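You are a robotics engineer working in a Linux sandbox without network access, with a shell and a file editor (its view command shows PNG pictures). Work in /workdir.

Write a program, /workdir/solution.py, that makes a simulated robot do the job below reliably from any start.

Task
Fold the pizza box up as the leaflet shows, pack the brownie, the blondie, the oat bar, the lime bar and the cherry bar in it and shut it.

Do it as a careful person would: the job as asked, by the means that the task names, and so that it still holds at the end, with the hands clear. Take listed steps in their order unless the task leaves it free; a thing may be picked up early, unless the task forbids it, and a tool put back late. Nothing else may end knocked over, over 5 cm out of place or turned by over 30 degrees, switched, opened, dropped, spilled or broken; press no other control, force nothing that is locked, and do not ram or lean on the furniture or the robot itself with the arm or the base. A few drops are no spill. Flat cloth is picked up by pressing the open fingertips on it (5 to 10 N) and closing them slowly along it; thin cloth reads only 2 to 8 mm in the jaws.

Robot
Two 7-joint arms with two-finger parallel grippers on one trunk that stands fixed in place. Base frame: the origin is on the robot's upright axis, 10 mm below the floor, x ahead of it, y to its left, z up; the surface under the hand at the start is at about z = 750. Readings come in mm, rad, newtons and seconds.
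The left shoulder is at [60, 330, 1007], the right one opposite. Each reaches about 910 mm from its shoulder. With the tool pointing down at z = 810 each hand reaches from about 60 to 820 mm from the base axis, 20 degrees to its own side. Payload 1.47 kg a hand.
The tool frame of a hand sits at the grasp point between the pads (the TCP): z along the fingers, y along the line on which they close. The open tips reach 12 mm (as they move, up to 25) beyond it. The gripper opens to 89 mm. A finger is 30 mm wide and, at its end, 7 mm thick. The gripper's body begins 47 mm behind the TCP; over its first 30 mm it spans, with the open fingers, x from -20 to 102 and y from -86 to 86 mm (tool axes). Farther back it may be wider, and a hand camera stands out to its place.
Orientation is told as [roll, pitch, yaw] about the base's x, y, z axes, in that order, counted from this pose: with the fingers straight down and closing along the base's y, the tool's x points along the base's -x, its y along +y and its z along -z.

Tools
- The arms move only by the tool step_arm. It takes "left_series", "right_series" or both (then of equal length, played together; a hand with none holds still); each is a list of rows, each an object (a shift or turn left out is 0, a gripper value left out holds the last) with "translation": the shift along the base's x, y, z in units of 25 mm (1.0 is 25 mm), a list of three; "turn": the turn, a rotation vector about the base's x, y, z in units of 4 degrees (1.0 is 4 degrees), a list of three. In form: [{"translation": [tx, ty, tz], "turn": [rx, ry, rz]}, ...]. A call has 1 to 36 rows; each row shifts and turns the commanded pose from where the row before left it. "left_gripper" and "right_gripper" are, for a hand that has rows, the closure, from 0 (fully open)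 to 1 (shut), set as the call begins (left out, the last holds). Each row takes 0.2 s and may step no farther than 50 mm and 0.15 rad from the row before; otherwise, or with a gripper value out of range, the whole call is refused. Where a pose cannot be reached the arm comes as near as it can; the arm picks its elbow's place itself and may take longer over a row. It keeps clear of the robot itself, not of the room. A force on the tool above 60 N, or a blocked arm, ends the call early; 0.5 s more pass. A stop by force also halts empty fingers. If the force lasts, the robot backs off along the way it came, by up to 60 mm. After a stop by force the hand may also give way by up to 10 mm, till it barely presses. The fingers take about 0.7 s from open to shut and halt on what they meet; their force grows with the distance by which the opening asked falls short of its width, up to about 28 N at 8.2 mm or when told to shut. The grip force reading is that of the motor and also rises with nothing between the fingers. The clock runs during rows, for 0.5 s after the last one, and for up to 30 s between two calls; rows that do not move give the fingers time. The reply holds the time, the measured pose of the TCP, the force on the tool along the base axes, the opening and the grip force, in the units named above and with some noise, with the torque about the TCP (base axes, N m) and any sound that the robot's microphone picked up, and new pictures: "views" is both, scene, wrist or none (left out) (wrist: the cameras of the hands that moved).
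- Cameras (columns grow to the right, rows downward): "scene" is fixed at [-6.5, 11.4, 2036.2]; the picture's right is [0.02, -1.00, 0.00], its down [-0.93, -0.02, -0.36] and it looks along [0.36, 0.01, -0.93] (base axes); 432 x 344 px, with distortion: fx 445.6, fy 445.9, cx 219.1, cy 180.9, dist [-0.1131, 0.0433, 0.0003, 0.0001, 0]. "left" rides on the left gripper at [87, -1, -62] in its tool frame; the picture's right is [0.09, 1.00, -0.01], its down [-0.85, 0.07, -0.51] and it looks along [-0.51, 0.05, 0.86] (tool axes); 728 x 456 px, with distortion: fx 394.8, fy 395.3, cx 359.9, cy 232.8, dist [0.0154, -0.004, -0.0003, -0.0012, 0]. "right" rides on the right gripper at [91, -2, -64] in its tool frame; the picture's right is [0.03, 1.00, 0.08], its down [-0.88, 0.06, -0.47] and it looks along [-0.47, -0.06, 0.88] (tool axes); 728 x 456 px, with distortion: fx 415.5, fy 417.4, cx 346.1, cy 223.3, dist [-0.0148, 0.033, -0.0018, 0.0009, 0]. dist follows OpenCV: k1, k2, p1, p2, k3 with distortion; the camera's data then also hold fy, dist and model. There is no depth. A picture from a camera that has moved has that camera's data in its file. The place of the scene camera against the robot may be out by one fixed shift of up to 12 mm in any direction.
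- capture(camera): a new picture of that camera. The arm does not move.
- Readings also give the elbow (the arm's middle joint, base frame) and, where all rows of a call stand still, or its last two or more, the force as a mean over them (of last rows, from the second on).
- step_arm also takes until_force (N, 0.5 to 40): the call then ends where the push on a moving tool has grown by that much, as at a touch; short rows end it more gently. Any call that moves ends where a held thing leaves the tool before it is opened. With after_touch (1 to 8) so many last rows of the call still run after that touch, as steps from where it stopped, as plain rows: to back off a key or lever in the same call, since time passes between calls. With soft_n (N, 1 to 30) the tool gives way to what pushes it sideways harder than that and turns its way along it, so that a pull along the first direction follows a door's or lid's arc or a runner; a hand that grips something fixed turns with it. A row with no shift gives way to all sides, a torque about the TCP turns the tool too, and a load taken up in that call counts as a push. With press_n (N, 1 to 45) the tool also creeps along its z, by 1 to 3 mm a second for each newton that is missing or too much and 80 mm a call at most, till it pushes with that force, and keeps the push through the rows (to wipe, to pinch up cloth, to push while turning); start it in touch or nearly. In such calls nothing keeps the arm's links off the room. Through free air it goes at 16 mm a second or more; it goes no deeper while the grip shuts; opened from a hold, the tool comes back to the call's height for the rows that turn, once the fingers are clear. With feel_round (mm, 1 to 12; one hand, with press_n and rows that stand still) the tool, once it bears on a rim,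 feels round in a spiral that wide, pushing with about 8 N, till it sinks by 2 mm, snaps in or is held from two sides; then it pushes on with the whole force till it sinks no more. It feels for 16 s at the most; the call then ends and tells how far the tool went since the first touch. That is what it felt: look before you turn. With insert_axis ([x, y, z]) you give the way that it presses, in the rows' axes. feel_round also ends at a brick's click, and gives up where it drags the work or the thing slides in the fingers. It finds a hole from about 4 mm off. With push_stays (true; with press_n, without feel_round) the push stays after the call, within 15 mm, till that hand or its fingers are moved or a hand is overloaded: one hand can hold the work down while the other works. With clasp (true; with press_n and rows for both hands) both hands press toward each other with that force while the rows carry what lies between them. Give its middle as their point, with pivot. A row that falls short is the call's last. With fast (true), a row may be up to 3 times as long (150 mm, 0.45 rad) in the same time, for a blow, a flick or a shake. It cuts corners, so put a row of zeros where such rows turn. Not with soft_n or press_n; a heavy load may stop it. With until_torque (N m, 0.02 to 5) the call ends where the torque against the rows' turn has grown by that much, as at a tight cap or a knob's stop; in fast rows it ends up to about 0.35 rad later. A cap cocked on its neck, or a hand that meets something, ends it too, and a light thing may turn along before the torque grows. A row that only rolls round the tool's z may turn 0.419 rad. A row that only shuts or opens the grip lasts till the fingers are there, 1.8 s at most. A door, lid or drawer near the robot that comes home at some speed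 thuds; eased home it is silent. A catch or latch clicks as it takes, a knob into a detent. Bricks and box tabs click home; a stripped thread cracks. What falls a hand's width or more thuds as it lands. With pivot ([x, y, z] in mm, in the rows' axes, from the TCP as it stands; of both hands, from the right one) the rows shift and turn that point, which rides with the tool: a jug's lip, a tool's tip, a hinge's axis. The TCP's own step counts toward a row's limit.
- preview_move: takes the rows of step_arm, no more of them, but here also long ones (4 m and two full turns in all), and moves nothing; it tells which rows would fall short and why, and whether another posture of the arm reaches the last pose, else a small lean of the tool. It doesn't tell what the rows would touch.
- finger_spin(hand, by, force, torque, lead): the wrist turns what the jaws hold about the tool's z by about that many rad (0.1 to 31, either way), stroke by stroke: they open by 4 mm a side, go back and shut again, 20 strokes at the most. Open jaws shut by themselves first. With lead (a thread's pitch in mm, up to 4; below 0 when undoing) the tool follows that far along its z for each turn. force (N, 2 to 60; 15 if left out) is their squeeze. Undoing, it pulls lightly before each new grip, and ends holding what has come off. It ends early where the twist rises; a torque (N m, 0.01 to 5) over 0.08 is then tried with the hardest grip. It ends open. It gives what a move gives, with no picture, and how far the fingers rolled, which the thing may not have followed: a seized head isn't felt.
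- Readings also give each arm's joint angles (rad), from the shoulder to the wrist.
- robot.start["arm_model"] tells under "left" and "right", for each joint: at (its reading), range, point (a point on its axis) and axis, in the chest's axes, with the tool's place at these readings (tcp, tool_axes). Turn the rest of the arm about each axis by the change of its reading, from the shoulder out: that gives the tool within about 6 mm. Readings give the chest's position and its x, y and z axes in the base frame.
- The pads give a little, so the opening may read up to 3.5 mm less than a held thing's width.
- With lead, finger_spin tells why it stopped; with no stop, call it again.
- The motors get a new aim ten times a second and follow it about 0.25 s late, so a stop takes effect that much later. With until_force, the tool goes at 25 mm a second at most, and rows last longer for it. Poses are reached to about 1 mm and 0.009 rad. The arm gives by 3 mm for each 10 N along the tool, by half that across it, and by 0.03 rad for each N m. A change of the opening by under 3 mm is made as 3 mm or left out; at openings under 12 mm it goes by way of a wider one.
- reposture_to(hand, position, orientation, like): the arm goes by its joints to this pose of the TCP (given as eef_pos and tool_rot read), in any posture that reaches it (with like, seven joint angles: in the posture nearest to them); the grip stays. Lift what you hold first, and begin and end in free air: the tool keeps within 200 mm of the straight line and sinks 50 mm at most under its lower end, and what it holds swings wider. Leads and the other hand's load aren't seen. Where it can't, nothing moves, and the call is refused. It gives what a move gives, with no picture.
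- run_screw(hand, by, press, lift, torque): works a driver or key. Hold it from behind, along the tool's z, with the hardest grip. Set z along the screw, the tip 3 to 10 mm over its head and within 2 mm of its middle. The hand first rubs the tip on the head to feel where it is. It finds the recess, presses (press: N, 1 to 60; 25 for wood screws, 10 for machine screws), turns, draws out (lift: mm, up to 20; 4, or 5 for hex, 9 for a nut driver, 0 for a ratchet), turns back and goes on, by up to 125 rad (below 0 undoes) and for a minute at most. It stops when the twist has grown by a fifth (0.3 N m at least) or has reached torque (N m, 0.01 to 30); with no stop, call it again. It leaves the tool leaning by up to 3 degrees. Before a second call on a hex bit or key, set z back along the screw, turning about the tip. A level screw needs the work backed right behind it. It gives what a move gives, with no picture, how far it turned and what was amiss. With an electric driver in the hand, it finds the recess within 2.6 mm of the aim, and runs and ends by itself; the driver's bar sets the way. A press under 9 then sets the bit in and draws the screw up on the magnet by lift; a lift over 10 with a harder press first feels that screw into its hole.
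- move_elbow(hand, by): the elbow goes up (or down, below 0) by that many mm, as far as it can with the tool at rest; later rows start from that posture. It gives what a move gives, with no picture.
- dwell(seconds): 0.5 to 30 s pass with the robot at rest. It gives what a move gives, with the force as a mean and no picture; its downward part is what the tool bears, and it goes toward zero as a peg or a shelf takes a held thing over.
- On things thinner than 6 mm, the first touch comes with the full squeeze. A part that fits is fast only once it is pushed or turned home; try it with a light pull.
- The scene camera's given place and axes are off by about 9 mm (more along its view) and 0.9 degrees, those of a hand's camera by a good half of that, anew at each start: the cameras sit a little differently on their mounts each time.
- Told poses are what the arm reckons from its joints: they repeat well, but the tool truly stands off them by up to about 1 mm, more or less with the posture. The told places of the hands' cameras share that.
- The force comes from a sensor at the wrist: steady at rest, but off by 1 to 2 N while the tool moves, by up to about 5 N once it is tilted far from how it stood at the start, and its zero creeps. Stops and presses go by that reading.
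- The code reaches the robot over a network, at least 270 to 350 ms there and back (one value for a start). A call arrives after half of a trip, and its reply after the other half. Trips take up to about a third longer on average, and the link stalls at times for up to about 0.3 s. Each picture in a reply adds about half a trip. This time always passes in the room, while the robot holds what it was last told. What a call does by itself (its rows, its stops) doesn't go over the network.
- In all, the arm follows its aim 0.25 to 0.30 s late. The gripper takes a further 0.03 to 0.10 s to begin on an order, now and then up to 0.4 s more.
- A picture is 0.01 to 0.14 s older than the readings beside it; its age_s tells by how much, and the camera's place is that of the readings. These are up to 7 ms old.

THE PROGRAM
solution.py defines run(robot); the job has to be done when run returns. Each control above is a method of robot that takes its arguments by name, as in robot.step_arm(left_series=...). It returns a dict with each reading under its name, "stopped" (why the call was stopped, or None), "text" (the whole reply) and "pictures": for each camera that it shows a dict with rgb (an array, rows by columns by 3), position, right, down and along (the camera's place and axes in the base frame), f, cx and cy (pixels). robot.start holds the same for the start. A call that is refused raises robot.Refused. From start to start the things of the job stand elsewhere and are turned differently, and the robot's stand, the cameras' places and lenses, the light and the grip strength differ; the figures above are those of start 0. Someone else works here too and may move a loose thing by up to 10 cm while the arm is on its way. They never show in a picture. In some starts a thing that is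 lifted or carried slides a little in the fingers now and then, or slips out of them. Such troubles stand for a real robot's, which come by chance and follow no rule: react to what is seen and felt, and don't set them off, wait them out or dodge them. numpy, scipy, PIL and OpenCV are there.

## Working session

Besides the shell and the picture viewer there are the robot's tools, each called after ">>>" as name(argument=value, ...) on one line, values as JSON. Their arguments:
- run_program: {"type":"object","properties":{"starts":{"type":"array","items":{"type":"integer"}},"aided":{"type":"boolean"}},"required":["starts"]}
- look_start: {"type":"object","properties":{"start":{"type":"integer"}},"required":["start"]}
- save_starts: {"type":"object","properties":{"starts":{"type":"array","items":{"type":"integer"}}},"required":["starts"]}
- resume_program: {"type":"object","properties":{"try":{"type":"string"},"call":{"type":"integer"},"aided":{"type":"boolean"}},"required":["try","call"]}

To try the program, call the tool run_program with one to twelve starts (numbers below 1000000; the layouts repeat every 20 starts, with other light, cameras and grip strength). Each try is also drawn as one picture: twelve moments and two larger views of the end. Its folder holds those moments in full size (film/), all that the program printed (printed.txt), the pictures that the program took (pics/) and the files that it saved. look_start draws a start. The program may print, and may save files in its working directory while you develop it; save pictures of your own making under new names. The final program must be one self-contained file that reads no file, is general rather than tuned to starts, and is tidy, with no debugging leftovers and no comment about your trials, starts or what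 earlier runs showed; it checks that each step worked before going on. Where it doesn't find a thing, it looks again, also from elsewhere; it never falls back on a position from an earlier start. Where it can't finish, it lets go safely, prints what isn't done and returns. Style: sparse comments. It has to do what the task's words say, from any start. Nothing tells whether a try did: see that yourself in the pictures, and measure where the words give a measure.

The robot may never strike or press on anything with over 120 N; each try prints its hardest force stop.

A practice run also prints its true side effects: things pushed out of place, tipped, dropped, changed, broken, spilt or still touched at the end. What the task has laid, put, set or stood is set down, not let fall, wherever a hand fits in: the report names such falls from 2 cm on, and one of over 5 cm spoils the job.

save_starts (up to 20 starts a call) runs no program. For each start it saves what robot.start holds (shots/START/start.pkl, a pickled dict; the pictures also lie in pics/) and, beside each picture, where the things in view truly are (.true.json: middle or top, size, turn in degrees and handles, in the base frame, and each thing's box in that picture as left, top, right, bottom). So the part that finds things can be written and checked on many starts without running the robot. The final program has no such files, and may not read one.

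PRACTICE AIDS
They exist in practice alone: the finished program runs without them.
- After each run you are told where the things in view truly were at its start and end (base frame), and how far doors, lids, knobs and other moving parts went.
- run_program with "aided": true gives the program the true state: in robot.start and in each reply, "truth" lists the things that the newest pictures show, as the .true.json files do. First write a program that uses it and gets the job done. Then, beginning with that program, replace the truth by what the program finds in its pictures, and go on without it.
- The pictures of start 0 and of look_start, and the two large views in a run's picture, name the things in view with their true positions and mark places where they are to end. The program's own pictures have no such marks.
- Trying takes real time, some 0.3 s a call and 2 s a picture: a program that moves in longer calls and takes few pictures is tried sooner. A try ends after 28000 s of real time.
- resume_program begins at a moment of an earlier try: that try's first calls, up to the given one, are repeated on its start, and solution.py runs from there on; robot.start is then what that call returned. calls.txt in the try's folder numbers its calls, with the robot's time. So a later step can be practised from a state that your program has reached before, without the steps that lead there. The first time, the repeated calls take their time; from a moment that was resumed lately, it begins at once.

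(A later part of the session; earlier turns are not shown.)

>>> run_program(starts=[118,119,120,121,122,123,124,125,126,127], aided=false)

```text
start 118: the program ran to its end; ended at 1212 s after 573 calls; force stops 0; side effects: none; picture: runs/128_start118/film.png
truly, at the start (base frame, mm): pizza box middle [444.0, 9.0, 741.0], turned 3.0 degrees; brownie middle [672.0, -146.0, 763.0], turned -33.0 degrees; pizza box inside top [443.0, 11.0, 743.0], turned 3.0 degrees; blondie middle [670.0, -40.0, 763.0], turned 66.0 degrees; oat bar middle [669.0, 34.0, 763.0], turned -86.0 degrees; lime bar middle [677.0, 117.0, 763.0], turned 170.0 degrees; cherry bar middle [684.0, -231.0, 763.0], turned -169.0 degrees; pizza box back wall middle [438.0, 125.0, 741.0], turned to -0.0 degrees (shut 90.0, open 0.0); pizza box lid middle [433.0, 235.0, 741.0], turned to 0.0 degrees (shut 90.0, open 0.0); pizza box left back ear middle [328.0, 119.0, 741.0], turned to 0.0 degrees (shut 90.0, open 0.0); pizza box right back ear middle [549.0, 129.0, 741.0], turned to 0.0 degrees (shut 90.0, open 0.0); pizza box left lid wing middle [332.0, 234.0, 741.0], turned to 0.0 degrees (shut 90.0, open 0.0); pizza box inner wall middle [451.0, -161.0, 741.0], turned to 0.0 degrees (shut 90.0, open 0.0); pizza box right lid wing middle [534.0, 243.0, 741.0], turned to 0.0 degrees (shut 90.0, open 0.0); pizza box wall top middle [450.0, -134.0, 741.0], turned to -0.0 degrees (shut 90.0, open 0.0); pizza box front wall middle [449.0, -107.0, 741.0], turned to -0.0 degrees (shut 90.0, open 0.0)
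truly, at the end (base frame, mm): pizza box middle [440.0, -24.0, 741.0], turned 7.0 degrees; pizza box inside top [439.0, -22.0, 743.0], turned 7.0 degrees; pizza box wall top middle [450.0, -112.0, 789.0], turned to 93.7 degrees (shut 90.0, open 0.0); pizza box front wall middle [450.0, -115.0, 766.0], turned to 89.4 degrees (shut 90.0, open 0.0); pizza box inner wall middle [449.0, -108.0, 765.0], turned to 85.4 degrees (shut 90.0, open 0.0); pizza box lid flap middle [449.0, -103.0, 763.0], turned to 85.1 degrees (shut 90.0, open 0.0); pizza box lid middle [439.0, -17.0, 786.0], turned to 94.6 degrees (shut 90.0, open 0.0); pizza box right lid wing middle [517.0, -10.0, 768.0], turned to 100.2 degrees (shut 90.0, open 0.0); pizza box left lid wing middle [361.0, -28.0, 768.0], turned to 99.9 degrees (shut 90.0, open 0.0); pizza box right side middle [525.0, -14.0, 766.0], turned to 91.3 degrees (shut 90.0, open 0.0); pizza box left side middle [354.0, -34.0, 766.0], turned to 90.8 degrees (shut 90.0, open 0.0); pizza box back wall middle [429.0, 68.0, 766.0], turned to 87.6 degrees (shut 90.0, open 0.0); marble slab middle [673.0, -39.0, 746.0], turned 90.0 degrees; pulp strainer middle [371.0, -444.0, 752.0], turned -60.0 degrees; spouted juice bowl middle [615.0, -509.0, 770.0], turned -40.0 degrees
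truly, parts that move: pizza box back wall turns from 90 (shut) to 0 (open) degrees: -0 at the start, -0.2 to 90.7 on the way, 87.6 at the end; pizza box lid turns from 90 (shut) to 0 (open) degrees: 0 at the start, -1 to 94.6 on the way, 94.6 at the end; pizza box left back ear turns from 90 (shut) to 0 (open) degrees: 0 at the start, -78.9 to 171 on the way, 91.3 at the end; pizza box right back ear turns from 90 (shut) to 0 (open) degrees: 0 at the start, -78.9 to 171.4 on the way, 91.5 at the end; pizza box left lid wing turns from 90 (shut) to 0 (open) degrees: 0 at the start, 0 to 171.7 on the way, 99.9 at the end; pizza box inner wall turns from 90 (shut) to 0 (open) degrees: 0 at the start, 0 to 108.3 on the way, 85.4 at the end; pizza box right lid wing turns from 90 (shut) to 0 (open) degrees: 0 at the start, 0 to 172 on the way, 100.2 at the end; pizza box wall top turns from 90 (shut) to 0 (open) degrees: -0 at the start, -0 to 95 on the way, 93.7 at the end
The box is folded, packed and shut.

start 119: the program ran to its end; ended at 1363 s after 626 calls; force stops 0; side effects: none; picture: runs/128_start119/film.png
truly, at the start (base frame, mm): pizza box middle [533.0, -1.0, 732.0], turned -1.0 degrees; brownie middle [764.0, -23.0, 754.0], turned 59.0 degrees; pizza box inside top [533.0, 1.0, 734.0], turned -1.0 degrees; blondie middle [750.0, -201.0, 753.0], turned 141.0 degrees; oat bar middle [764.0, -105.0, 753.0], turned -43.0 degrees; lime bar middle [766.0, 156.0, 753.0], turned 101.0 degrees; cherry bar middle [763.0, 57.0, 753.0], turned 147.0 degrees; pizza box inner wall middle [529.0, -171.0, 732.0], turned to 0.0 degrees (shut 90.0, open 0.0); pizza box wall top middle [530.0, -144.0, 732.0], turned to -0.0 degrees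 (shut 90.0, open 0.0); pizza box front wall middle [530.0, -116.0, 732.0], turned to -0.0 degrees (shut 90.0, open 0.0); pizza box right front ear middle [641.0, -121.0, 732.0], turned to -0.0 degrees (shut 90.0, open 0.0); pizza box left front ear middle [420.0, -115.0, 732.0], turned to -0.0 degrees (shut 90.0, open 0.0); pizza box right side middle [644.0, -3.0, 732.0], turned to 0.0 degrees (shut 90.0, open 0.0); pizza box left back ear middle [425.0, 117.0, 732.0], turned to 0.0 degrees (shut 90.0, open 0.0); pizza box left lid wing middle [438.0, 231.0, 732.0], turned to 0.0 degrees (shut 90.0, open 0.0); pizza box back wall middle [536.0, 115.0, 732.0], turned to -0.0 degrees (shut 90.0, open 0.0)
truly, at the end (base frame, mm): pizza box inside top [467.0, -8.0, 734.0], turned 7.0 degrees; pizza box wall top middle [478.0, -97.0, 780.0], turned to 94.0 degrees (shut 90.0, open 0.0); pizza box front wall middle [478.0, -101.0, 756.0], turned to 89.4 degrees (shut 90.0, open 0.0); pizza box inner wall middle [477.0, -93.0, 756.0], turned to 85.1 degrees (shut 90.0, open 0.0); pizza box lid flap middle [477.0, -89.0, 754.0], turned to 85.0 degrees (shut 90.0, open 0.0); pizza box lid middle [467.0, -2.0, 777.0], turned to 94.6 degrees (shut 90.0, open 0.0); pizza box right lid wing middle [545.0, 4.0, 758.0], turned to 99.9 degrees (shut 90.0, open 0.0); pizza box left lid wing middle [389.0, -14.0, 758.0], turned to 99.8 degrees (shut 90.0, open 0.0); pizza box right side middle [553.0, 1.0, 756.0], turned to 91.1 degrees (shut 90.0, open 0.0); pizza box left side middle [382.0, -19.0, 756.0], turned to 90.9 degrees (shut 90.0, open 0.0); pizza box back wall middle [457.0, 83.0, 756.0], turned to 87.6 degrees (shut 90.0, open 0.0); marble slab middle [759.0, -17.0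, 736.0], turned -90.0 degrees; pulp strainer middle [487.0, -492.0, 743.0], turned -49.0 degrees
truly, parts that move: pizza box inner wall turns from 90 (shut) to 0 (open) degrees: 0 at the start, 0 to 108.4 on the way, 85.1 at the end; pizza box wall top turns from 90 (shut) to 0 (open) degrees: -0 at the start, -0 to 95 on the way, 94 at the end; pizza box front wall turns from 90 (shut) to 0 (open) degrees: -0 at the start, -0 to 91.3 on the way, 89.4 at the end; pizza box right front ear turns from 90 (shut) to 0 (open) degrees: -0 at the start, -78.9 to 168.5 on the way, 89.6 at the end; pizza box left front ear turns from 90 (shut) to 0 (open) degrees: -0 at the start, -78.9 to 172 on the way, 89.6 at the end; pizza box right side turns from 90 (shut) to 0 (open) degrees: 0 at the start, 0 to 161.6 on the way, 91.1 at the end; pizza box left back ear turns from 90 (shut) to 0 (open) degrees: 0 at the start, -78.9 to 171.9 on the way, 89.9 at the end; pizza box left lid wing turns from 90 (shut) to 0 (open) degrees: 0 at the start, 0 to 172 on the way, 99.8 at the end
pack bar 5: stopped in row 7 (left hand): the held thing left the tool; the commanded pose is now the measured one
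The box is folded, packed and shut.

start 120: the program ran to its end; ended at 1036 s after 468 calls; force stops 0; side effects: none; picture: runs/128_start120/film.png
truly, at the start (base frame, mm): pizza box middle [399.0, 26.0, 751.0], turned 6.0 degrees; brownie middle [606.0, -131.0, 773.0], turned 163.0 degrees; pizza box inside top [399.0, 28.0, 753.0], turned 6.0 degrees; blondie middle [589.0, -47.0, 774.0], turned 0.0 degrees; oat bar middle [603.0, 47.0, 773.0], turned 12.0 degrees; lime bar middle [606.0, -191.0, 773.0], turned 77.0 degrees; cherry bar middle [594.0, -268.0, 773.0], turned -38.0 degrees; pizza box right back ear middle [497.0, 153.0, 751.0], turned to 0.0 degrees (shut 90.0, open 0.0); pizza box back wall middle [387.0, 141.0, 751.0], turned to -0.0 degrees (shut 90.0, open 0.0); pizza box right side middle [509.0, 38.0, 751.0], turned to 0.0 degrees (shut 90.0, open 0.0); spouted juice bowl middle [603.0, -447.0, 778.0], turned -45.0 degrees; pizza box right lid wing middle [475.0, 265.0, 751.0], turned to 0.0 degrees (shut 90.0, open 0.0); pizza box lid middle [375.0, 251.0, 751.0], turned to 0.0 degrees (shut 90.0, open 0.0); pulp strainer middle [365.0, -404.0, 762.0], turned -53.0 degrees; pizza box left back ear middle [277.0, 129.0, 751.0], turned to 0.0 degrees (shut 90.0, open 0.0); pizza box left side middle [289.0, 14.0, 751.0], turned to 0.0 degrees (shut 90.0, open 0.0)
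truly, at the end (base frame, mm): pizza box middle [366.0, 5.0, 751.0], turned -16.0 degrees; brownie middle [606.0, -131.0, 773.0], turned 163.0 degrees; pizza box inside top [366.0, 7.0, 753.0], turned -16.0 degrees; blondie middle [589.0, -47.0, 774.0], turned 0.0 degrees; oat bar middle [603.0, 47.0, 773.0], turned 12.0 degrees; lime bar middle [606.0, -191.0, 773.0], turned 77.0 degrees; cherry bar middle [594.0, -268.0, 773.0], turned -38.0 degrees; pizza box wall top middle [342.0, -80.0, 799.0], turned to 94.6 degrees (shut 90.0, open 0.0); pizza box inner wall middle [343.0, -76.0, 775.0], turned to 84.5 degrees (shut 90.0, open 0.0); pizza box front wall middle [341.0, -83.0, 775.0], turned to 89.4 degrees (shut 90.0, open 0.0); pizza box right side middle [448.0, -18.0, 775.0], turned to 91.5 degrees (shut 90.0, open 0.0); pizza box left side middle [283.0, 29.0, 775.0], turned to 91.2 degrees (shut 90.0, open 0.0); pizza box lid flap middle [456.0, 325.0, 751.0], turned to 0.2 degrees (shut 90.0, open 0.0); pizza box right back ear middle [446.0, 72.0, 774.0], turned to 95.0 degrees (shut 90.0, open 0.0); pizza box left back ear middle [332.0, 104.0, 775.0], turned to 96.2 degrees (shut 90.0, open 0.0); pizza box right lid wing middle [503.0, 205.0, 769.0], turned to 102.2 degrees (shut 90.0, open 0.0)
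truly, parts that move: pizza box right back ear turns from 90 (shut) to 0 (open) degrees: 0 at the start, -78.9 to 172 on the way, 95 at the end; pizza box back wall turns from 90 (shut) to 0 (open) degrees: -0 at the start, -0.2 to 0.4 on the way, -0 at the end; pizza box right side turns from 90 (shut) to 0 (open) degrees: 0 at the start, 0 to 161.6 on the way, 91.5 at the end; pizza box right lid wing turns from 90 (shut) to 0 (open) degrees: 0 at the start, 0 to 172 on the way, 102.2 at the end; pizza box lid turns from 90 (shut) to 0 (open) degrees: 0 at the start, -0.4 to 0.1 on the way, 0 at the end; pizza box left back ear turns from 90 (shut) to 0 (open) degrees: 0 at the start, -78.9 to 170.9 on the way, 96.2 at the end; pizza box left side turns from 90 (shut) to 0 (open) degrees: 0 at the start, 0 to 161.3 on the way, 91.2 at the end; pizza box inner wall turns from 90 (shut) to 0 (open) degrees: 0 at the start, 0 to 107.5 on the way, 84.5 at the end
crease the wings: the near wing stands at 7 degrees
fold the back wall up: the lid lies too flat to get under it
fold the back wall up: the lid lies too flat to get under it
fold the back wall up: the lid lies too flat to get under it
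fold the back wall up: the lid lies too flat to get under it
fold the back wall up: the lid lies too flat to get under it
Not done: fold the back wall up, fold the flap in, fold the wings in, pack bar 1, pack bar 2, pack bar 3, pack bar 4, pack bar 5, shut the lid

start 121: the program ran to its end; ended at 1296 s after 600 calls; force stops 1, the hardest at 63 N; side effects: none; picture: runs/128_start121/film.png
truly, at the start (base frame, mm): pizza box middle [460.0, -171.0, 744.0], turned 29.0 degrees; brownie middle [628.0, -67.0, 766.0], turned 58.0 degrees; pizza box inside top [459.0, -169.0, 745.0], turned 29.0 degrees; blondie middle [602.0, 72.0, 765.0], turned 26.0 degrees; oat bar middle [655.0, -141.0, 765.0], turned 152.0 degrees; lime bar middle [612.0, 2.0, 766.0], turned 169.0 degrees; cherry bar middle [575.0, 146.0, 766.0], turned 109.0 degrees; pizza box lid flap middle [300.0, 121.0, 744.0], turned to 0.0 degrees (shut 90.0, open 0.0); pizza box left side middle [362.0, -224.0, 744.0], turned to 0.0 degrees (shut 90.0, open 0.0); pizza box right lid wing middle [438.0, 79.0, 744.0], turned to 0.0 degrees (shut 90.0, open 0.0); pizza box lid middle [351.0, 28.0, 744.0], turned to 0.0 degrees (shut 90.0, open 0.0); pizza box left front ear middle [419.0, -327.0, 744.0], turned to -0.0 degrees (shut 90.0, open 0.0); pizza box front wall middle [515.0, -272.0, 744.0], turned to -0.0 degrees (shut 90.0, open 0.0); pizza box left back ear middle [307.0, -123.0, 744.0], turned to 0.0 degrees (shut 90.0, open 0.0); pizza box wall top middle [528.0, -296.0, 744.0], turned to -0.0 degrees (shut 90.0, open 0.0); pizza box back wall middle [404.0, -69.0, 744.0], turned to -0.0 degrees (shut 90.0, open 0.0)
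truly, at the end (base frame, mm): pizza box inside top [371.0, -97.0, 745.0], turned 1.0 degrees; pizza box wall top middle [373.0, -188.0, 792.0], turned to 93.6 degrees (shut 90.0, open 0.0); pizza box front wall middle [373.0, -191.0, 768.0], turned to 89.4 degrees (shut 90.0, open 0.0); pizza box inner wall middle [373.0, -184.0, 768.0], turned to 85.6 degrees (shut 90.0, open 0.0); pizza box lid flap middle [373.0, -179.0, 766.0], turned to 85.0 degrees (shut 90.0, open 0.0); pizza box lid middle [371.0, -92.0, 789.0], turned to 94.6 degrees (shut 90.0, open 0.0); pizza box left lid wing middle [293.0, -96.0, 770.0], turned to 100.3 degrees (shut 90.0, open 0.0); pizza box left side middle [286.0, -101.0, 768.0], turned to 91.5 degrees (shut 90.0, open 0.0); pizza box right lid wing middle [450.0, -93.0, 770.0], turned to 100.3 degrees (shut 90.0, open 0.0); pizza box right side middle [457.0, -97.0, 768.0], turned to 91.4 degrees (shut 90.0, open 0.0); pizza box back wall middle [369.0, -6.0, 768.0], turned to 87.6 degrees (shut 90.0, open 0.0); pulp strainer middle [399.0, -541.0, 755.0], turned -63.0 degrees; marble slab middle [614.0, 9.0, 749.0], turned -76.0 degrees
truly, parts that move: pizza box lid flap turns from 90 (shut) to 0 (open) degrees: 0 at the start, 0 to 97.8 on the way, 85 at the end; pizza box left side turns from 90 (shut) to 0 (open) degrees: 0 at the start, 0 to 161.7 on the way, 91.5 at the end; pizza box right lid wing turns from 90 (shut) to 0 (open) degrees: 0 at the start, 0 to 172 on the way, 100.3 at the end; pizza box lid turns from 90 (shut) to 0 (open) degrees: 0 at the start, -0.2 to 94.6 on the way, 94.6 at the end; pizza box left front ear turns from 90 (shut) to 0 (open) degrees: -0 at the start, -78.9 to 171.7 on the way,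 89.6 at the end; pizza box front wall turns from 90 (shut) to 0 (open) degrees: -0 at the start, -0 to 91.3 on the way, 89.4 at the end; pizza box left back ear turns from 90 (shut) to 0 (open) degrees: 0 at the start, -78.9 to 168.5 on the way, 89.7 at the end; pizza box wall top turns from 90 (shut) to 0 (open) degrees: -0 at the start, -0 to 95 on the way, 93.6 at the end
fold the sides up: stopped in row 5 (right hand): the force on the tool passed its limit at 63 N (the readings are from after the stop); the commanded pose is now the measured one
The box is folded, packed and shut.

start 122: the program ran to its end; ended at 1347 s after 652 calls; force stops 0; side effects: none; picture: runs/128_start122/film.png
truly, at the start (base frame, mm): pizza box middle [469.0, -78.0, 736.0], turned 33.0 degrees; brownie middle [740.0, -176.0, 758.0], turned -33.0 degrees; pizza box inside top [468.0, -76.0, 738.0], turned 33.0 degrees; blondie middle [679.0, 179.0, 758.0], turned 122.0 degrees; oat bar middle [708.0, 3.0, 758.0], turned 78.0 degrees; lime bar middle [697.0, 80.0, 757.0], turned -48.0 degrees; cherry bar middle [718.0, -89.0, 757.0], turned 27.0 degrees; pizza box right lid wing middle [426.0, 169.0, 736.0], turned to 0.0 degrees (shut 90.0, open 0.0); pizza box left front ear middle [441.0, -237.0, 736.0], turned to -0.0 degrees (shut 90.0, open 0.0); pizza box lid middle [344.0, 111.0, 736.0], turned to 0.0 degrees (shut 90.0, open 0.0); pizza box right back ear middle [497.0, 79.0, 736.0], turned to 0.0 degrees (shut 90.0, open 0.0); pizza box left side middle [376.0, -139.0, 736.0], turned to 0.0 degrees (shut 90.0, open 0.0); pizza box back wall middle [405.0, 19.0, 736.0], turned to -0.0 degrees (shut 90.0, open 0.0); pizza box lid flap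 middle [285.0, 199.0, 736.0], turned to 0.0 degrees (shut 90.0, open 0.0); pizza box front wall middle [532.0, -174.0, 736.0], turned to -0.0 degrees (shut 90.0, open 0.0); pizza box wall top middle [548.0, -197.0, 736.0], turned to -0.0 degrees (shut 90.0, open 0.0)
truly, at the end (base frame, mm): pizza box inside top [438.0, -30.0, 738.0], turned 8.0 degrees; pizza box wall top middle [451.0, -119.0, 784.0], turned to 93.9 degrees (shut 90.0, open 0.0); pizza box front wall middle [452.0, -122.0, 761.0], turned to 89.4 degrees (shut 90.0, open 0.0); pizza box inner wall middle [450.0, -115.0, 760.0], turned to 85.3 degrees (shut 90.0, open 0.0); pizza box lid flap middle [450.0, -111.0, 758.0], turned to 85.0 degrees (shut 90.0, open 0.0); pizza box lid middle [437.0, -24.0, 781.0], turned to 94.6 degrees (shut 90.0, open 0.0); pizza box right lid wing middle [516.0, -16.0, 763.0], turned to 100.1 degrees (shut 90.0, open 0.0); pizza box right side middle [523.0, -19.0, 761.0], turned to 91.4 degrees (shut 90.0, open 0.0); pizza box left lid wing middle [360.0, -38.0, 763.0], turned to 100.0 degrees (shut 90.0, open 0.0); pizza box left side middle [353.0, -44.0, 761.0], turned to 91.0 degrees (shut 90.0, open 0.0); pizza box back wall middle [425.0, 60.0, 761.0], turned to 87.6 degrees (shut 90.0, open 0.0); marble slab middle [708.0, -5.0, 741.0], turned -80.0 degrees; pulp strainer middle [508.0, -554.0, 748.0], turned -118.0 degrees
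truly, parts that move: pizza box right lid wing turns from 90 (shut) to 0 (open) degrees: 0 at the start, 0 to 172 on the way, 100.1 at the end; pizza box left front ear turns from 90 (shut) to 0 (open) degrees: -0 at the start, -78.9 to 171.5 on the way, 89.6 at the end; pizza box lid turns from 90 (shut) to 0 (open) degrees: 0 at the start, -0.4 to 94.6 on the way, 94.6 at the end; pizza box right back ear turns from 90 (shut) to 0 (open) degrees: 0 at the start, -78.9 to 170.7 on the way, 91.3 at the end; pizza box left side turns from 90 (shut) to 0 (open) degrees: 0 at the start, -0.2 to 161.2 on the way, 91 at the end; pizza box back wall turns from 90 (shut) to 0 (open) degrees: -0 at the start, -0.2 to 90.7 on the way, 87.6 at the end; pizza box lid flap turns from 90 (shut) to 0 (open) degrees: 0 at the start, 0 to 100 on the way, 85 at the end; pizza box front wall turns from 90 (shut) to 0 (open) degrees: -0 at the start, -0 to 91.3 on the way, 89.4 at the end
pack bar 3: stopped in row 6 (right hand): the held thing left the tool; the commanded pose is now the measured one
pack bar 4: stopped in row 6 (right hand): the held thing left the tool; the commanded pose is now the measured one
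The box is folded, packed and shut.

start 123: the program ran to its end; ended at 1178 s after 561 calls; force stops 0; side effects: none; picture: runs/128_start123/film.png
truly, at the start (base frame, mm): pizza box middle [453.0, 86.0, 738.0], turned -15.0 degrees; brownie middle [616.0, -50.0, 759.0], turned -84.0 degrees; pizza box inside top [454.0, 88.0, 740.0], turned -15.0 degrees; blondie middle [644.0, 83.0, 760.0], turned -101.0 degrees; oat bar middle [624.0, 21.0, 761.0], turned -117.0 degrees; lime bar middle [598.0, -127.0, 760.0], turned 127.0 degrees; cherry bar middle [664.0, 147.0, 760.0], turned 91.0 degrees; pizza box back wall middle [483.0, 198.0, 738.0], turned to -0.0 degrees (shut 90.0, open 0.0); pizza box lid middle [511.0, 305.0, 738.0], turned to 0.0 degrees (shut 90.0, open 0.0); pizza box left lid wing middle [415.0, 334.0, 738.0], turned to 0.0 degrees (shut 90.0, open 0.0); pizza box left back ear middle [376.0, 226.0, 738.0], turned to 0.0 degrees (shut 90.0, open 0.0); pizza box right lid wing middle [609.0, 282.0, 738.0], turned to 0.0 degrees (shut 90.0, open 0.0); pizza box right back ear middle [590.0, 169.0, 738.0], turned to 0.0 degrees (shut 90.0, open 0.0); pizza box inner wall middle [409.0, -78.0, 738.0], turned to 0.0 degrees (shut 90.0, open 0.0); pizza box lid flap middle [539.0, 407.0, 738.0], turned to 0.0 degrees (shut 90.0, open 0.0); pizza box wall top middle [416.0, -52.0, 738.0], turned to -0.0 degrees (shut 90.0, open 0.0)
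truly, at the end (base frame, mm): pizza box middle [390.0, 42.0, 738.0], turned -1.0 degrees; pizza box inside top [390.0, 44.0, 740.0], turned -1.0 degrees; pizza box wall top middle [389.0, -46.0, 786.0], turned to 93.7 degrees (shut 90.0, open 0.0); pizza box front wall middle [388.0, -50.0, 762.0], turned to 89.4 degrees (shut 90.0, open 0.0); pizza box inner wall middle [389.0, -43.0, 762.0], turned to 85.4 degrees (shut 90.0, open 0.0); pizza box lid flap middle [389.0, -38.0, 760.0], turned to 85.2 degrees (shut 90.0, open 0.0); pizza box lid middle [390.0, 49.0, 783.0], turned to 94.5 degrees (shut 90.0, open 0.0); pizza box right lid wing middle [469.0, 45.0, 764.0], turned to 100.2 degrees (shut 90.0, open 0.0); pizza box left lid wing middle [311.0, 48.0, 764.0], turned to 100.0 degrees (shut 90.0, open 0.0); pizza box right side middle [476.0, 41.0, 762.0], turned to 91.4 degrees (shut 90.0, open 0.0); pizza box left side middle [304.0, 43.0, 762.0], turned to 91.5 degrees (shut 90.0, open 0.0); pizza box back wall middle [391.0, 135.0, 762.0], turned to 87.6 degrees (shut 90.0, open 0.0); marble slab middle [629.0, 20.0, 743.0], turned -103.0 degrees; pulp strainer middle [319.0, -378.0, 750.0], turned -73.0 degrees; box leaflet middle [803.0, -79.0, 869.0], turned -97.0 degrees
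truly, parts that move: pizza box back wall turns from 90 (shut) to 0 (open) degrees: -0 at the start, -0.2 to 91.1 on the way, 87.6 at the end; pizza box lid turns from 90 (shut) to 0 (open) degrees: 0 at the start, 0 to 94.5 on the way, 94.5 at the end; pizza box left lid wing turns from 90 (shut) to 0 (open) degrees: 0 at the start, 0 to 171.7 on the way, 100 at the end; pizza box left back ear turns from 90 (shut) to 0 (open) degrees: 0 at the start, -78.9 to 171.8 on the way, 92.5 at the end; pizza box right lid wing turns from 90 (shut) to 0 (open) degrees: 0 at the start, 0 to 172 on the way, 100.2 at the end; pizza box right back ear turns from 90 (shut) to 0 (open) degrees: 0 at the start, -78.9 to 171 on the way, 92.4 at the end; pizza box inner wall turns from 90 (shut) to 0 (open) degrees: 0 at the start, 0 to 108.7 on the way, 85.4 at the end; pizza box lid flap turns from 90 (shut) to 0 (open) degrees: 0 at the start, 0 to 103.1 on the way, 85.2 at the end
The box is folded, packed and shut.

start 124: the program ran to its end; ended at 1234 s after 576 calls; force stops 0; side effects: none; picture: runs/128_start124/film.png
truly, at the start (base frame, mm): pizza box middle [467.0, -139.0, 741.0], turned 6.0 degrees; brownie middle [702.0, 136.0, 762.0], turned -11.0 degrees; pizza box inside top [467.0, -137.0, 742.0], turned 6.0 degrees; blondie middle [706.0, -161.0, 762.0], turned -38.0 degrees; oat bar middle [693.0, -96.0, 762.0], turned 16.0 degrees; lime bar middle [695.0, -16.0, 762.0], turned 156.0 degrees; cherry bar middle [703.0, 58.0, 762.0], turned 120.0 degrees; pizza box wall top middle [482.0, -281.0, 741.0], turned to -0.0 degrees (shut 90.0, open 0.0); pizza box inner wall middle [485.0, -308.0, 741.0], turned to 0.0 degrees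 (shut 90.0, open 0.0); pizza box front wall middle [480.0, -254.0, 741.0], turned to -0.0 degrees (shut 90.0, open 0.0); pizza box left front ear middle [370.0, -267.0, 741.0], turned to -0.0 degrees (shut 90.0, open 0.0); pizza box right front ear middle [590.0, -244.0, 741.0], turned to -0.0 degrees (shut 90.0, open 0.0); pizza box left side middle [357.0, -150.0, 741.0], turned to 0.0 degrees (shut 90.0, open 0.0); pulp strainer middle [440.0, -488.0, 753.0], turned -63.0 degrees; pizza box right side middle [577.0, -127.0, 741.0], turned to 0.0 degrees (shut 90.0, open 0.0); pizza box left lid wing middle [343.0, 79.0, 741.0], turned to 0.0 degrees (shut 90.0, open 0.0)
truly, at the end (base frame, mm): pizza box inside top [423.0, -37.0, 742.0], turned 3.0 degrees; pizza box wall top middle [427.0, -127.0, 789.0], turned to 94.0 degrees (shut 90.0, open 0.0); pizza box front wall middle [427.0, -131.0, 765.0], turned to 89.4 degrees (shut 90.0, open 0.0); pizza box inner wall middle [427.0, -124.0, 765.0], turned to 85.2 degrees (shut 90.0, open 0.0); pizza box lid flap middle [427.0, -119.0, 763.0], turned to 84.9 degrees (shut 90.0, open 0.0); pizza box lid middle [422.0, -32.0, 785.0], turned to 94.6 degrees (shut 90.0, open 0.0); pizza box right lid wing middle [501.0, -30.0, 767.0], turned to 100.0 degrees (shut 90.0, open 0.0); pizza box left lid wing middle [344.0, -38.0, 767.0], turned to 100.1 degrees (shut 90.0, open 0.0); pizza box right side middle [508.0, -34.0, 765.0], turned to 91.4 degrees (shut 90.0, open 0.0); pizza box left side middle [337.0, -43.0, 765.0], turned to 91.5 degrees (shut 90.0, open 0.0); pizza box back wall middle [418.0, 54.0, 765.0], turned to 87.6 degrees (shut 90.0, open 0.0); pulp strainer middle [440.0, -488.0, 753.0], turned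 -63.0 degrees; marble slab middle [700.0, -6.0, 745.0], turned -88.0 degrees; spouted juice bowl middle [616.0, -502.0, 768.0], turned -99.0 degrees
truly, parts that move: pizza box wall top turns from 90 (shut) to 0 (open) degrees: -0 at the start, -0 to 97.6 on the way, 94 at the end; pizza box inner wall turns from 90 (shut) to 0 (open) degrees: 0 at the start, 0 to 106.6 on the way, 85.2 at the end; pizza box front wall turns from 90 (shut) to 0 (open) degrees: -0 at the start, -0 to 91.4 on the way, 89.4 at the end; pizza box left front ear turns from 90 (shut) to 0 (open) degrees: -0 at the start, -78.9 to 172 on the way, 89.6 at the end; pizza box right front ear turns from 90 (shut) to 0 (open) degrees: -0 at the start, -78.9 to 170.7 on the way, 89.6 at the end; pizza box left side turns from 90 (shut) to 0 (open) degrees: 0 at the start, 0 to 161.4 on the way, 91.5 at the end; pizza box right side turns from 90 (shut) to 0 (open) degrees: 0 at the start, 0 to 161.6 on the way, 91.4 at the end; pizza box left lid wing turns from 90 (shut) to 0 (open) degrees: 0 at the start, 0 to 172 on the way, 100.1 at the end
The box is folded, packed and shut.

start 125: the program ran to its end; ended at 1180 s after 577 calls; force stops 0; side effects: none; picture: runs/128_start125/film.png
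truly, at the start (base frame, mm): pizza box middle [408.0, -58.0, 739.0], turned 2.0 degrees; brownie middle [610.0, 66.0, 762.0], turned 61.0 degrees; pizza box inside top [408.0, -56.0, 741.0], turned 2.0 degrees; blondie middle [625.0, 136.0, 761.0], turned -109.0 degrees; oat bar middle [617.0, -12.0, 762.0], turned 44.0 degrees; lime bar middle [610.0, -92.0, 761.0], turned -44.0 degrees; cherry bar middle [609.0, -167.0, 761.0], turned 113.0 degrees; pizza box lid middle [402.0, 169.0, 739.0], turned to 0.0 degrees (shut 90.0, open 0.0); pizza box right lid wing middle [503.0, 174.0, 739.0], turned to 0.0 degrees (shut 90.0, open 0.0); pizza box lid flap middle [399.0, 274.0, 739.0], turned to 0.0 degrees (shut 90.0, open 0.0); pizza box back wall middle [405.0, 58.0, 739.0], turned to -0.0 degrees (shut 90.0, open 0.0); pizza box left lid wing middle [301.0, 169.0, 739.0], turned to 0.0 degrees (shut 90.0, open 0.0); pizza box right back ear middle [515.0, 61.0, 739.0], turned to 0.0 degrees (shut 90.0, open 0.0); pizza box wall top middle [412.0, -201.0, 739.0], turned to -0.0 degrees (shut 90.0, open 0.0); pizza box front wall middle [411.0, -173.0, 739.0], turned to -0.0 degrees (shut 90.0, open 0.0); pizza box inner wall middle [413.0, -228.0, 739.0], turned to 0.0 degrees (shut 90.0, open 0.0)
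truly, at the end (base frame, mm): pizza box inside top [392.0, -44.0, 741.0], turned 1.0 degrees; pizza box wall top middle [393.0, -134.0, 787.0], turned to 94.2 degrees (shut 90.0, open 0.0); pizza box front wall middle [393.0, -138.0, 763.0], turned to 89.4 degrees (shut 90.0, open 0.0); pizza box inner wall middle [393.0, -131.0, 763.0], turned to 85.0 degrees (shut 90.0, open 0.0); pizza box lid flap middle [393.0, -126.0, 761.0], turned to 85.0 degrees (shut 90.0, open 0.0); pizza box lid middle [392.0, -39.0, 784.0], turned to 94.6 degrees (shut 90.0, open 0.0); pizza box left lid wing middle [314.0, -42.0, 765.0], turned to 99.8 degrees (shut 90.0, open 0.0); pizza box right lid wing middle [471.0, -40.0, 765.0], turned to 99.9 degrees (shut 90.0, open 0.0); pizza box left side middle [306.0, -47.0, 763.0], turned to 91.0 degrees (shut 90.0, open 0.0); pizza box right side middle [478.0, -45.0, 763.0], turned to 91.5 degrees (shut 90.0, open 0.0); pizza box back wall middle [391.0, 47.0, 763.0], turned to 87.6 degrees (shut 90.0, open 0.0); marble slab middle [617.0, -17.0, 744.0], turned -91.0 degrees; box leaflet middle [803.0, -53.0, 870.0], turned -94.0 degrees
truly, parts that move: pizza box lid turns from 90 (shut) to 0 (open) degrees: 0 at the start, -0.5 to 94.6 on the way, 94.6 at the end; pizza box right lid wing turns from 90 (shut) to 0 (open) degrees: 0 at the start, 0 to 172 on the way, 99.9 at the end; pizza box lid flap turns from 90 (shut) to 0 (open) degrees: 0 at the start, 0 to 95.1 on the way, 85 at the end; pizza box back wall turns from 90 (shut) to 0 (open) degrees: -0 at the start, -0.2 to 90.7 on the way, 87.6 at the end; pizza box left lid wing turns from 90 (shut) to 0 (open) degrees: 0 at the start, 0 to 172 on the way, 99.8 at the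 end; pizza box right back ear turns from 90 (shut) to 0 (open) degrees: 0 at the start, -78.9 to 172 on the way, 89.5 at the end; pizza box wall top turns from 90 (shut) to 0 (open) degrees: -0 at the start, -0 to 95 on the way, 94.2 at the end; pizza box front wall turns from 90 (shut) to 0 (open) degrees: -0 at the start, -0 to 91.3 on the way, 89.4 at the end
The box is folded, packed and shut.

start 126: the program ran to its end; ended at 1212 s after 577 calls; force stops 0; side effects: none; picture: runs/128_start126/film.png
truly, at the start (base frame, mm): pizza box middle [460.0, -27.0, 734.0], turned 0.0 degrees; brownie middle [668.0, -16.0, 755.0], turned -3.0 degrees; pizza box inside top [460.0, -25.0, 736.0], turned 0.0 degrees; blondie middle [692.0, -168.0, 755.0], turned 16.0 degrees; oat bar middle [666.0, 146.0, 755.0], turned 142.0 degrees; lime bar middle [681.0, 62.0, 756.0], turned 172.0 degrees; cherry bar middle [694.0, -77.0, 756.0], turned 20.0 degrees; pizza box wall top middle [459.0, -170.0, 734.0], turned to -0.0 degrees (shut 90.0, open 0.0); pizza box inner wall middle [459.0, -197.0, 734.0], turned to 0.0 degrees (shut 90.0, open 0.0); pizza box front wall middle [459.0, -143.0, 734.0], turned to -0.0 degrees (shut 90.0, open 0.0); pizza box left front ear middle [349.0, -144.0, 734.0], turned to -0.0 degrees (shut 90.0, open 0.0); pizza box lid middle [462.0, 199.0, 734.0], turned to 0.0 degrees (shut 90.0, open 0.0); pizza box left lid wing middle [362.0, 203.0, 734.0], turned to 0.0 degrees (shut 90.0, open 0.0); pizza box right front ear middle [570.0, -145.0, 734.0], turned to -0.0 degrees (shut 90.0, open 0.0); pizza box lid flap middle [463.0, 305.0, 734.0], turned to 0.0 degrees (shut 90.0, open 0.0); pizza box back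 wall middle [461.0, 89.0, 734.0], turned to -0.0 degrees (shut 90.0, open 0.0)
truly, at the end (base frame, mm): pizza box middle [423.0, -30.0, 734.0], turned 2.0 degrees; pizza box inside top [423.0, -29.0, 736.0], turned 2.0 degrees; pizza box wall top middle [427.0, -119.0, 782.0], turned to 94.0 degrees (shut 90.0, open 0.0); pizza box front wall middle [427.0, -122.0, 758.0], turned to 89.4 degrees (shut 90.0, open 0.0); pizza box inner wall middle [427.0, -115.0, 758.0], turned to 85.2 degrees (shut 90.0, open 0.0); pizza box lid flap middle [426.0, -111.0, 756.0], turned to 85.0 degrees (shut 90.0, open 0.0); pizza box lid middle [423.0, -23.0, 779.0], turned to 94.6 degrees (shut 90.0, open 0.0); pizza box left lid wing middle [344.0, -29.0, 760.0], turned to 99.8 degrees (shut 90.0, open 0.0); pizza box right lid wing middle [502.0, -23.0, 760.0], turned to 99.9 degrees (shut 90.0, open 0.0); pizza box left side middle [337.0, -34.0, 758.0], turned to 90.7 degrees (shut 90.0, open 0.0); pizza box right side middle [509.0, -27.0, 758.0], turned to 91.2 degrees (shut 90.0, open 0.0); pizza box back wall middle [419.0, 62.0, 758.0], turned to 87.6 degrees (shut 90.0, open 0.0); pulp strainer middle [410.0, -476.0, 745.0], turned -91.0 degrees; marble slab middle [678.0, -3.0, 738.0], turned -87.0 degrees
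truly, parts that move: pizza box wall top turns from 90 (shut) to 0 (open) degrees: -0 at the start, -0 to 95 on the way, 94 at the end; pizza box inner wall turns from 90 (shut) to 0 (open) degrees: 0 at the start, 0 to 107.8 on the way, 85.2 at the end; pizza box front wall turns from 90 (shut) to 0 (open) degrees: -0 at the start, -0 to 91.3 on the way, 89.4 at the end; pizza box left front ear turns from 90 (shut) to 0 (open) degrees: -0 at the start, -78.9 to 172 on the way, 89.6 at the end; pizza box lid turns from 90 (shut) to 0 (open) degrees: 0 at the start, -1.1 to 94.6 on the way, 94.6 at the end; pizza box left lid wing turns from 90 (shut) to 0 (open) degrees: 0 at the start, 0 to 172 on the way, 99.8 at the end; pizza box right front ear turns from 90 (shut) to 0 (open) degrees: -0 at the start, -78.9 to 170.3 on the way, 89.6 at the end; pizza box lid flap turns from 90 (shut) to 0 (open) degrees: 0 at the start, 0 to 99.3 on the way, 85 at the end
The box is folded, packed and shut.

start 127: the program ran to its end; ended at 1202 s after 576 calls; force stops 0; side effects: none; picture: runs/128_start127/film.png
truly, at the start (base frame, mm): pizza box middle [508.0, -131.0, 734.0], turned 8.0 degrees; brownie middle [712.0, -173.0, 757.0], turned -176.0 degrees; pizza box inside top [508.0, -130.0, 736.0], turned 8.0 degrees; blondie middle [716.0, -4.0, 756.0], turned -161.0 degrees; oat bar middle [740.0, 178.0, 757.0], turned -12.0 degrees; lime bar middle [731.0, 68.0, 757.0], turned -147.0 degrees; cherry bar middle [709.0, -84.0, 757.0], turned 53.0 degrees; pizza box lid flap middle [463.0, 198.0, 734.0], turned to 0.0 degrees (shut 90.0, open 0.0); pizza box lid middle [477.0, 93.0, 734.0], turned to 0.0 degrees (shut 90.0, open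 0.0); pizza box left lid wing middle [377.0, 82.0, 734.0], turned to 0.0 degrees (shut 90.0, open 0.0); pizza box right lid wing middle [576.0, 110.0, 734.0], turned to 0.0 degrees (shut 90.0, open 0.0); pizza box back wall middle [492.0, -17.0, 734.0], turned to -0.0 degrees (shut 90.0, open 0.0); pizza box left back ear middle [383.0, -33.0, 734.0], turned to 0.0 degrees (shut 90.0, open 0.0); pizza box left side middle [398.0, -147.0, 734.0], turned to 0.0 degrees (shut 90.0, open 0.0); pizza box left front ear middle [415.0, -263.0, 734.0], turned to -0.0 degrees (shut 90.0, open 0.0); pizza box right back ear middle [602.0, -2.0, 734.0], turned to 0.0 degrees (shut 90.0, open 0.0)
truly, at the end (base frame, mm): pizza box inside top [474.0, -21.0, 736.0], turned -1.0 degrees; pizza box wall top middle [472.0, -111.0, 782.0], turned to 93.6 degrees (shut 90.0, open 0.0); pizza box front wall middle [472.0, -114.0, 759.0], turned to 89.4 degrees (shut 90.0, open 0.0); pizza box inner wall middle [472.0, -107.0, 758.0], turned to 85.5 degrees (shut 90.0, open 0.0); pizza box lid flap middle [472.0, -103.0, 756.0], turned to 85.0 degrees (shut 90.0, open 0.0); pizza box lid middle [474.0, -16.0, 779.0], turned to 94.6 degrees (shut 90.0, open 0.0); pizza box left lid wing middle [395.0, -16.0, 761.0], turned to 99.4 degrees (shut 90.0, open 0.0); pizza box left side middle [388.0, -21.0, 759.0], turned to 90.8 degrees (shut 90.0, open 0.0); pizza box right lid wing middle [553.0, -20.0, 761.0], turned to 99.4 degrees (shut 90.0, open 0.0); pizza box right side middle [560.0, -24.0, 759.0], turned to 91.3 degrees (shut 90.0, open 0.0); pizza box back wall middle [476.0, 70.0, 759.0], turned to 87.5 degrees (shut 90.0, open 0.0); marble slab middle [721.0, -5.0, 739.0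], turned -96.0 degrees; pulp strainer middle [432.0, -494.0, 746.0], turned -128.0 degrees
truly, parts that move: pizza box lid flap turns from 90 (shut) to 0 (open) degrees: 0 at the start, 0 to 98.1 on the way, 85 at the end; pizza box lid turns from 90 (shut) to 0 (open) degrees: 0 at the start, -0.8 to 94.6 on the way, 94.6 at the end; pizza box left lid wing turns from 90 (shut) to 0 (open) degrees: 0 at the start, -0.2 to 172 on the way, 99.4 at the end; pizza box right lid wing turns from 90 (shut) to 0 (open) degrees: 0 at the start, 0 to 172 on the way, 99.4 at the end; pizza box back wall turns from 90 (shut) to 0 (open) degrees: -0 at the start, -0.2 to 90.7 on the way, 87.5 at the end; pizza box left back ear turns from 90 (shut) to 0 (open) degrees: 0 at the start, -78.9 to 169.6 on the way, 89.5 at the end; pizza box left side turns from 90 (shut) to 0 (open) degrees: 0 at the start, -0.2 to 161.1 on the way, 90.8 at the end; pizza box left front ear turns from 90 (shut) to 0 (open) degrees: -0 at the start, -78.9 to 171.8 on the way, 89.6 at the end
The box is folded, packed and shut.
```

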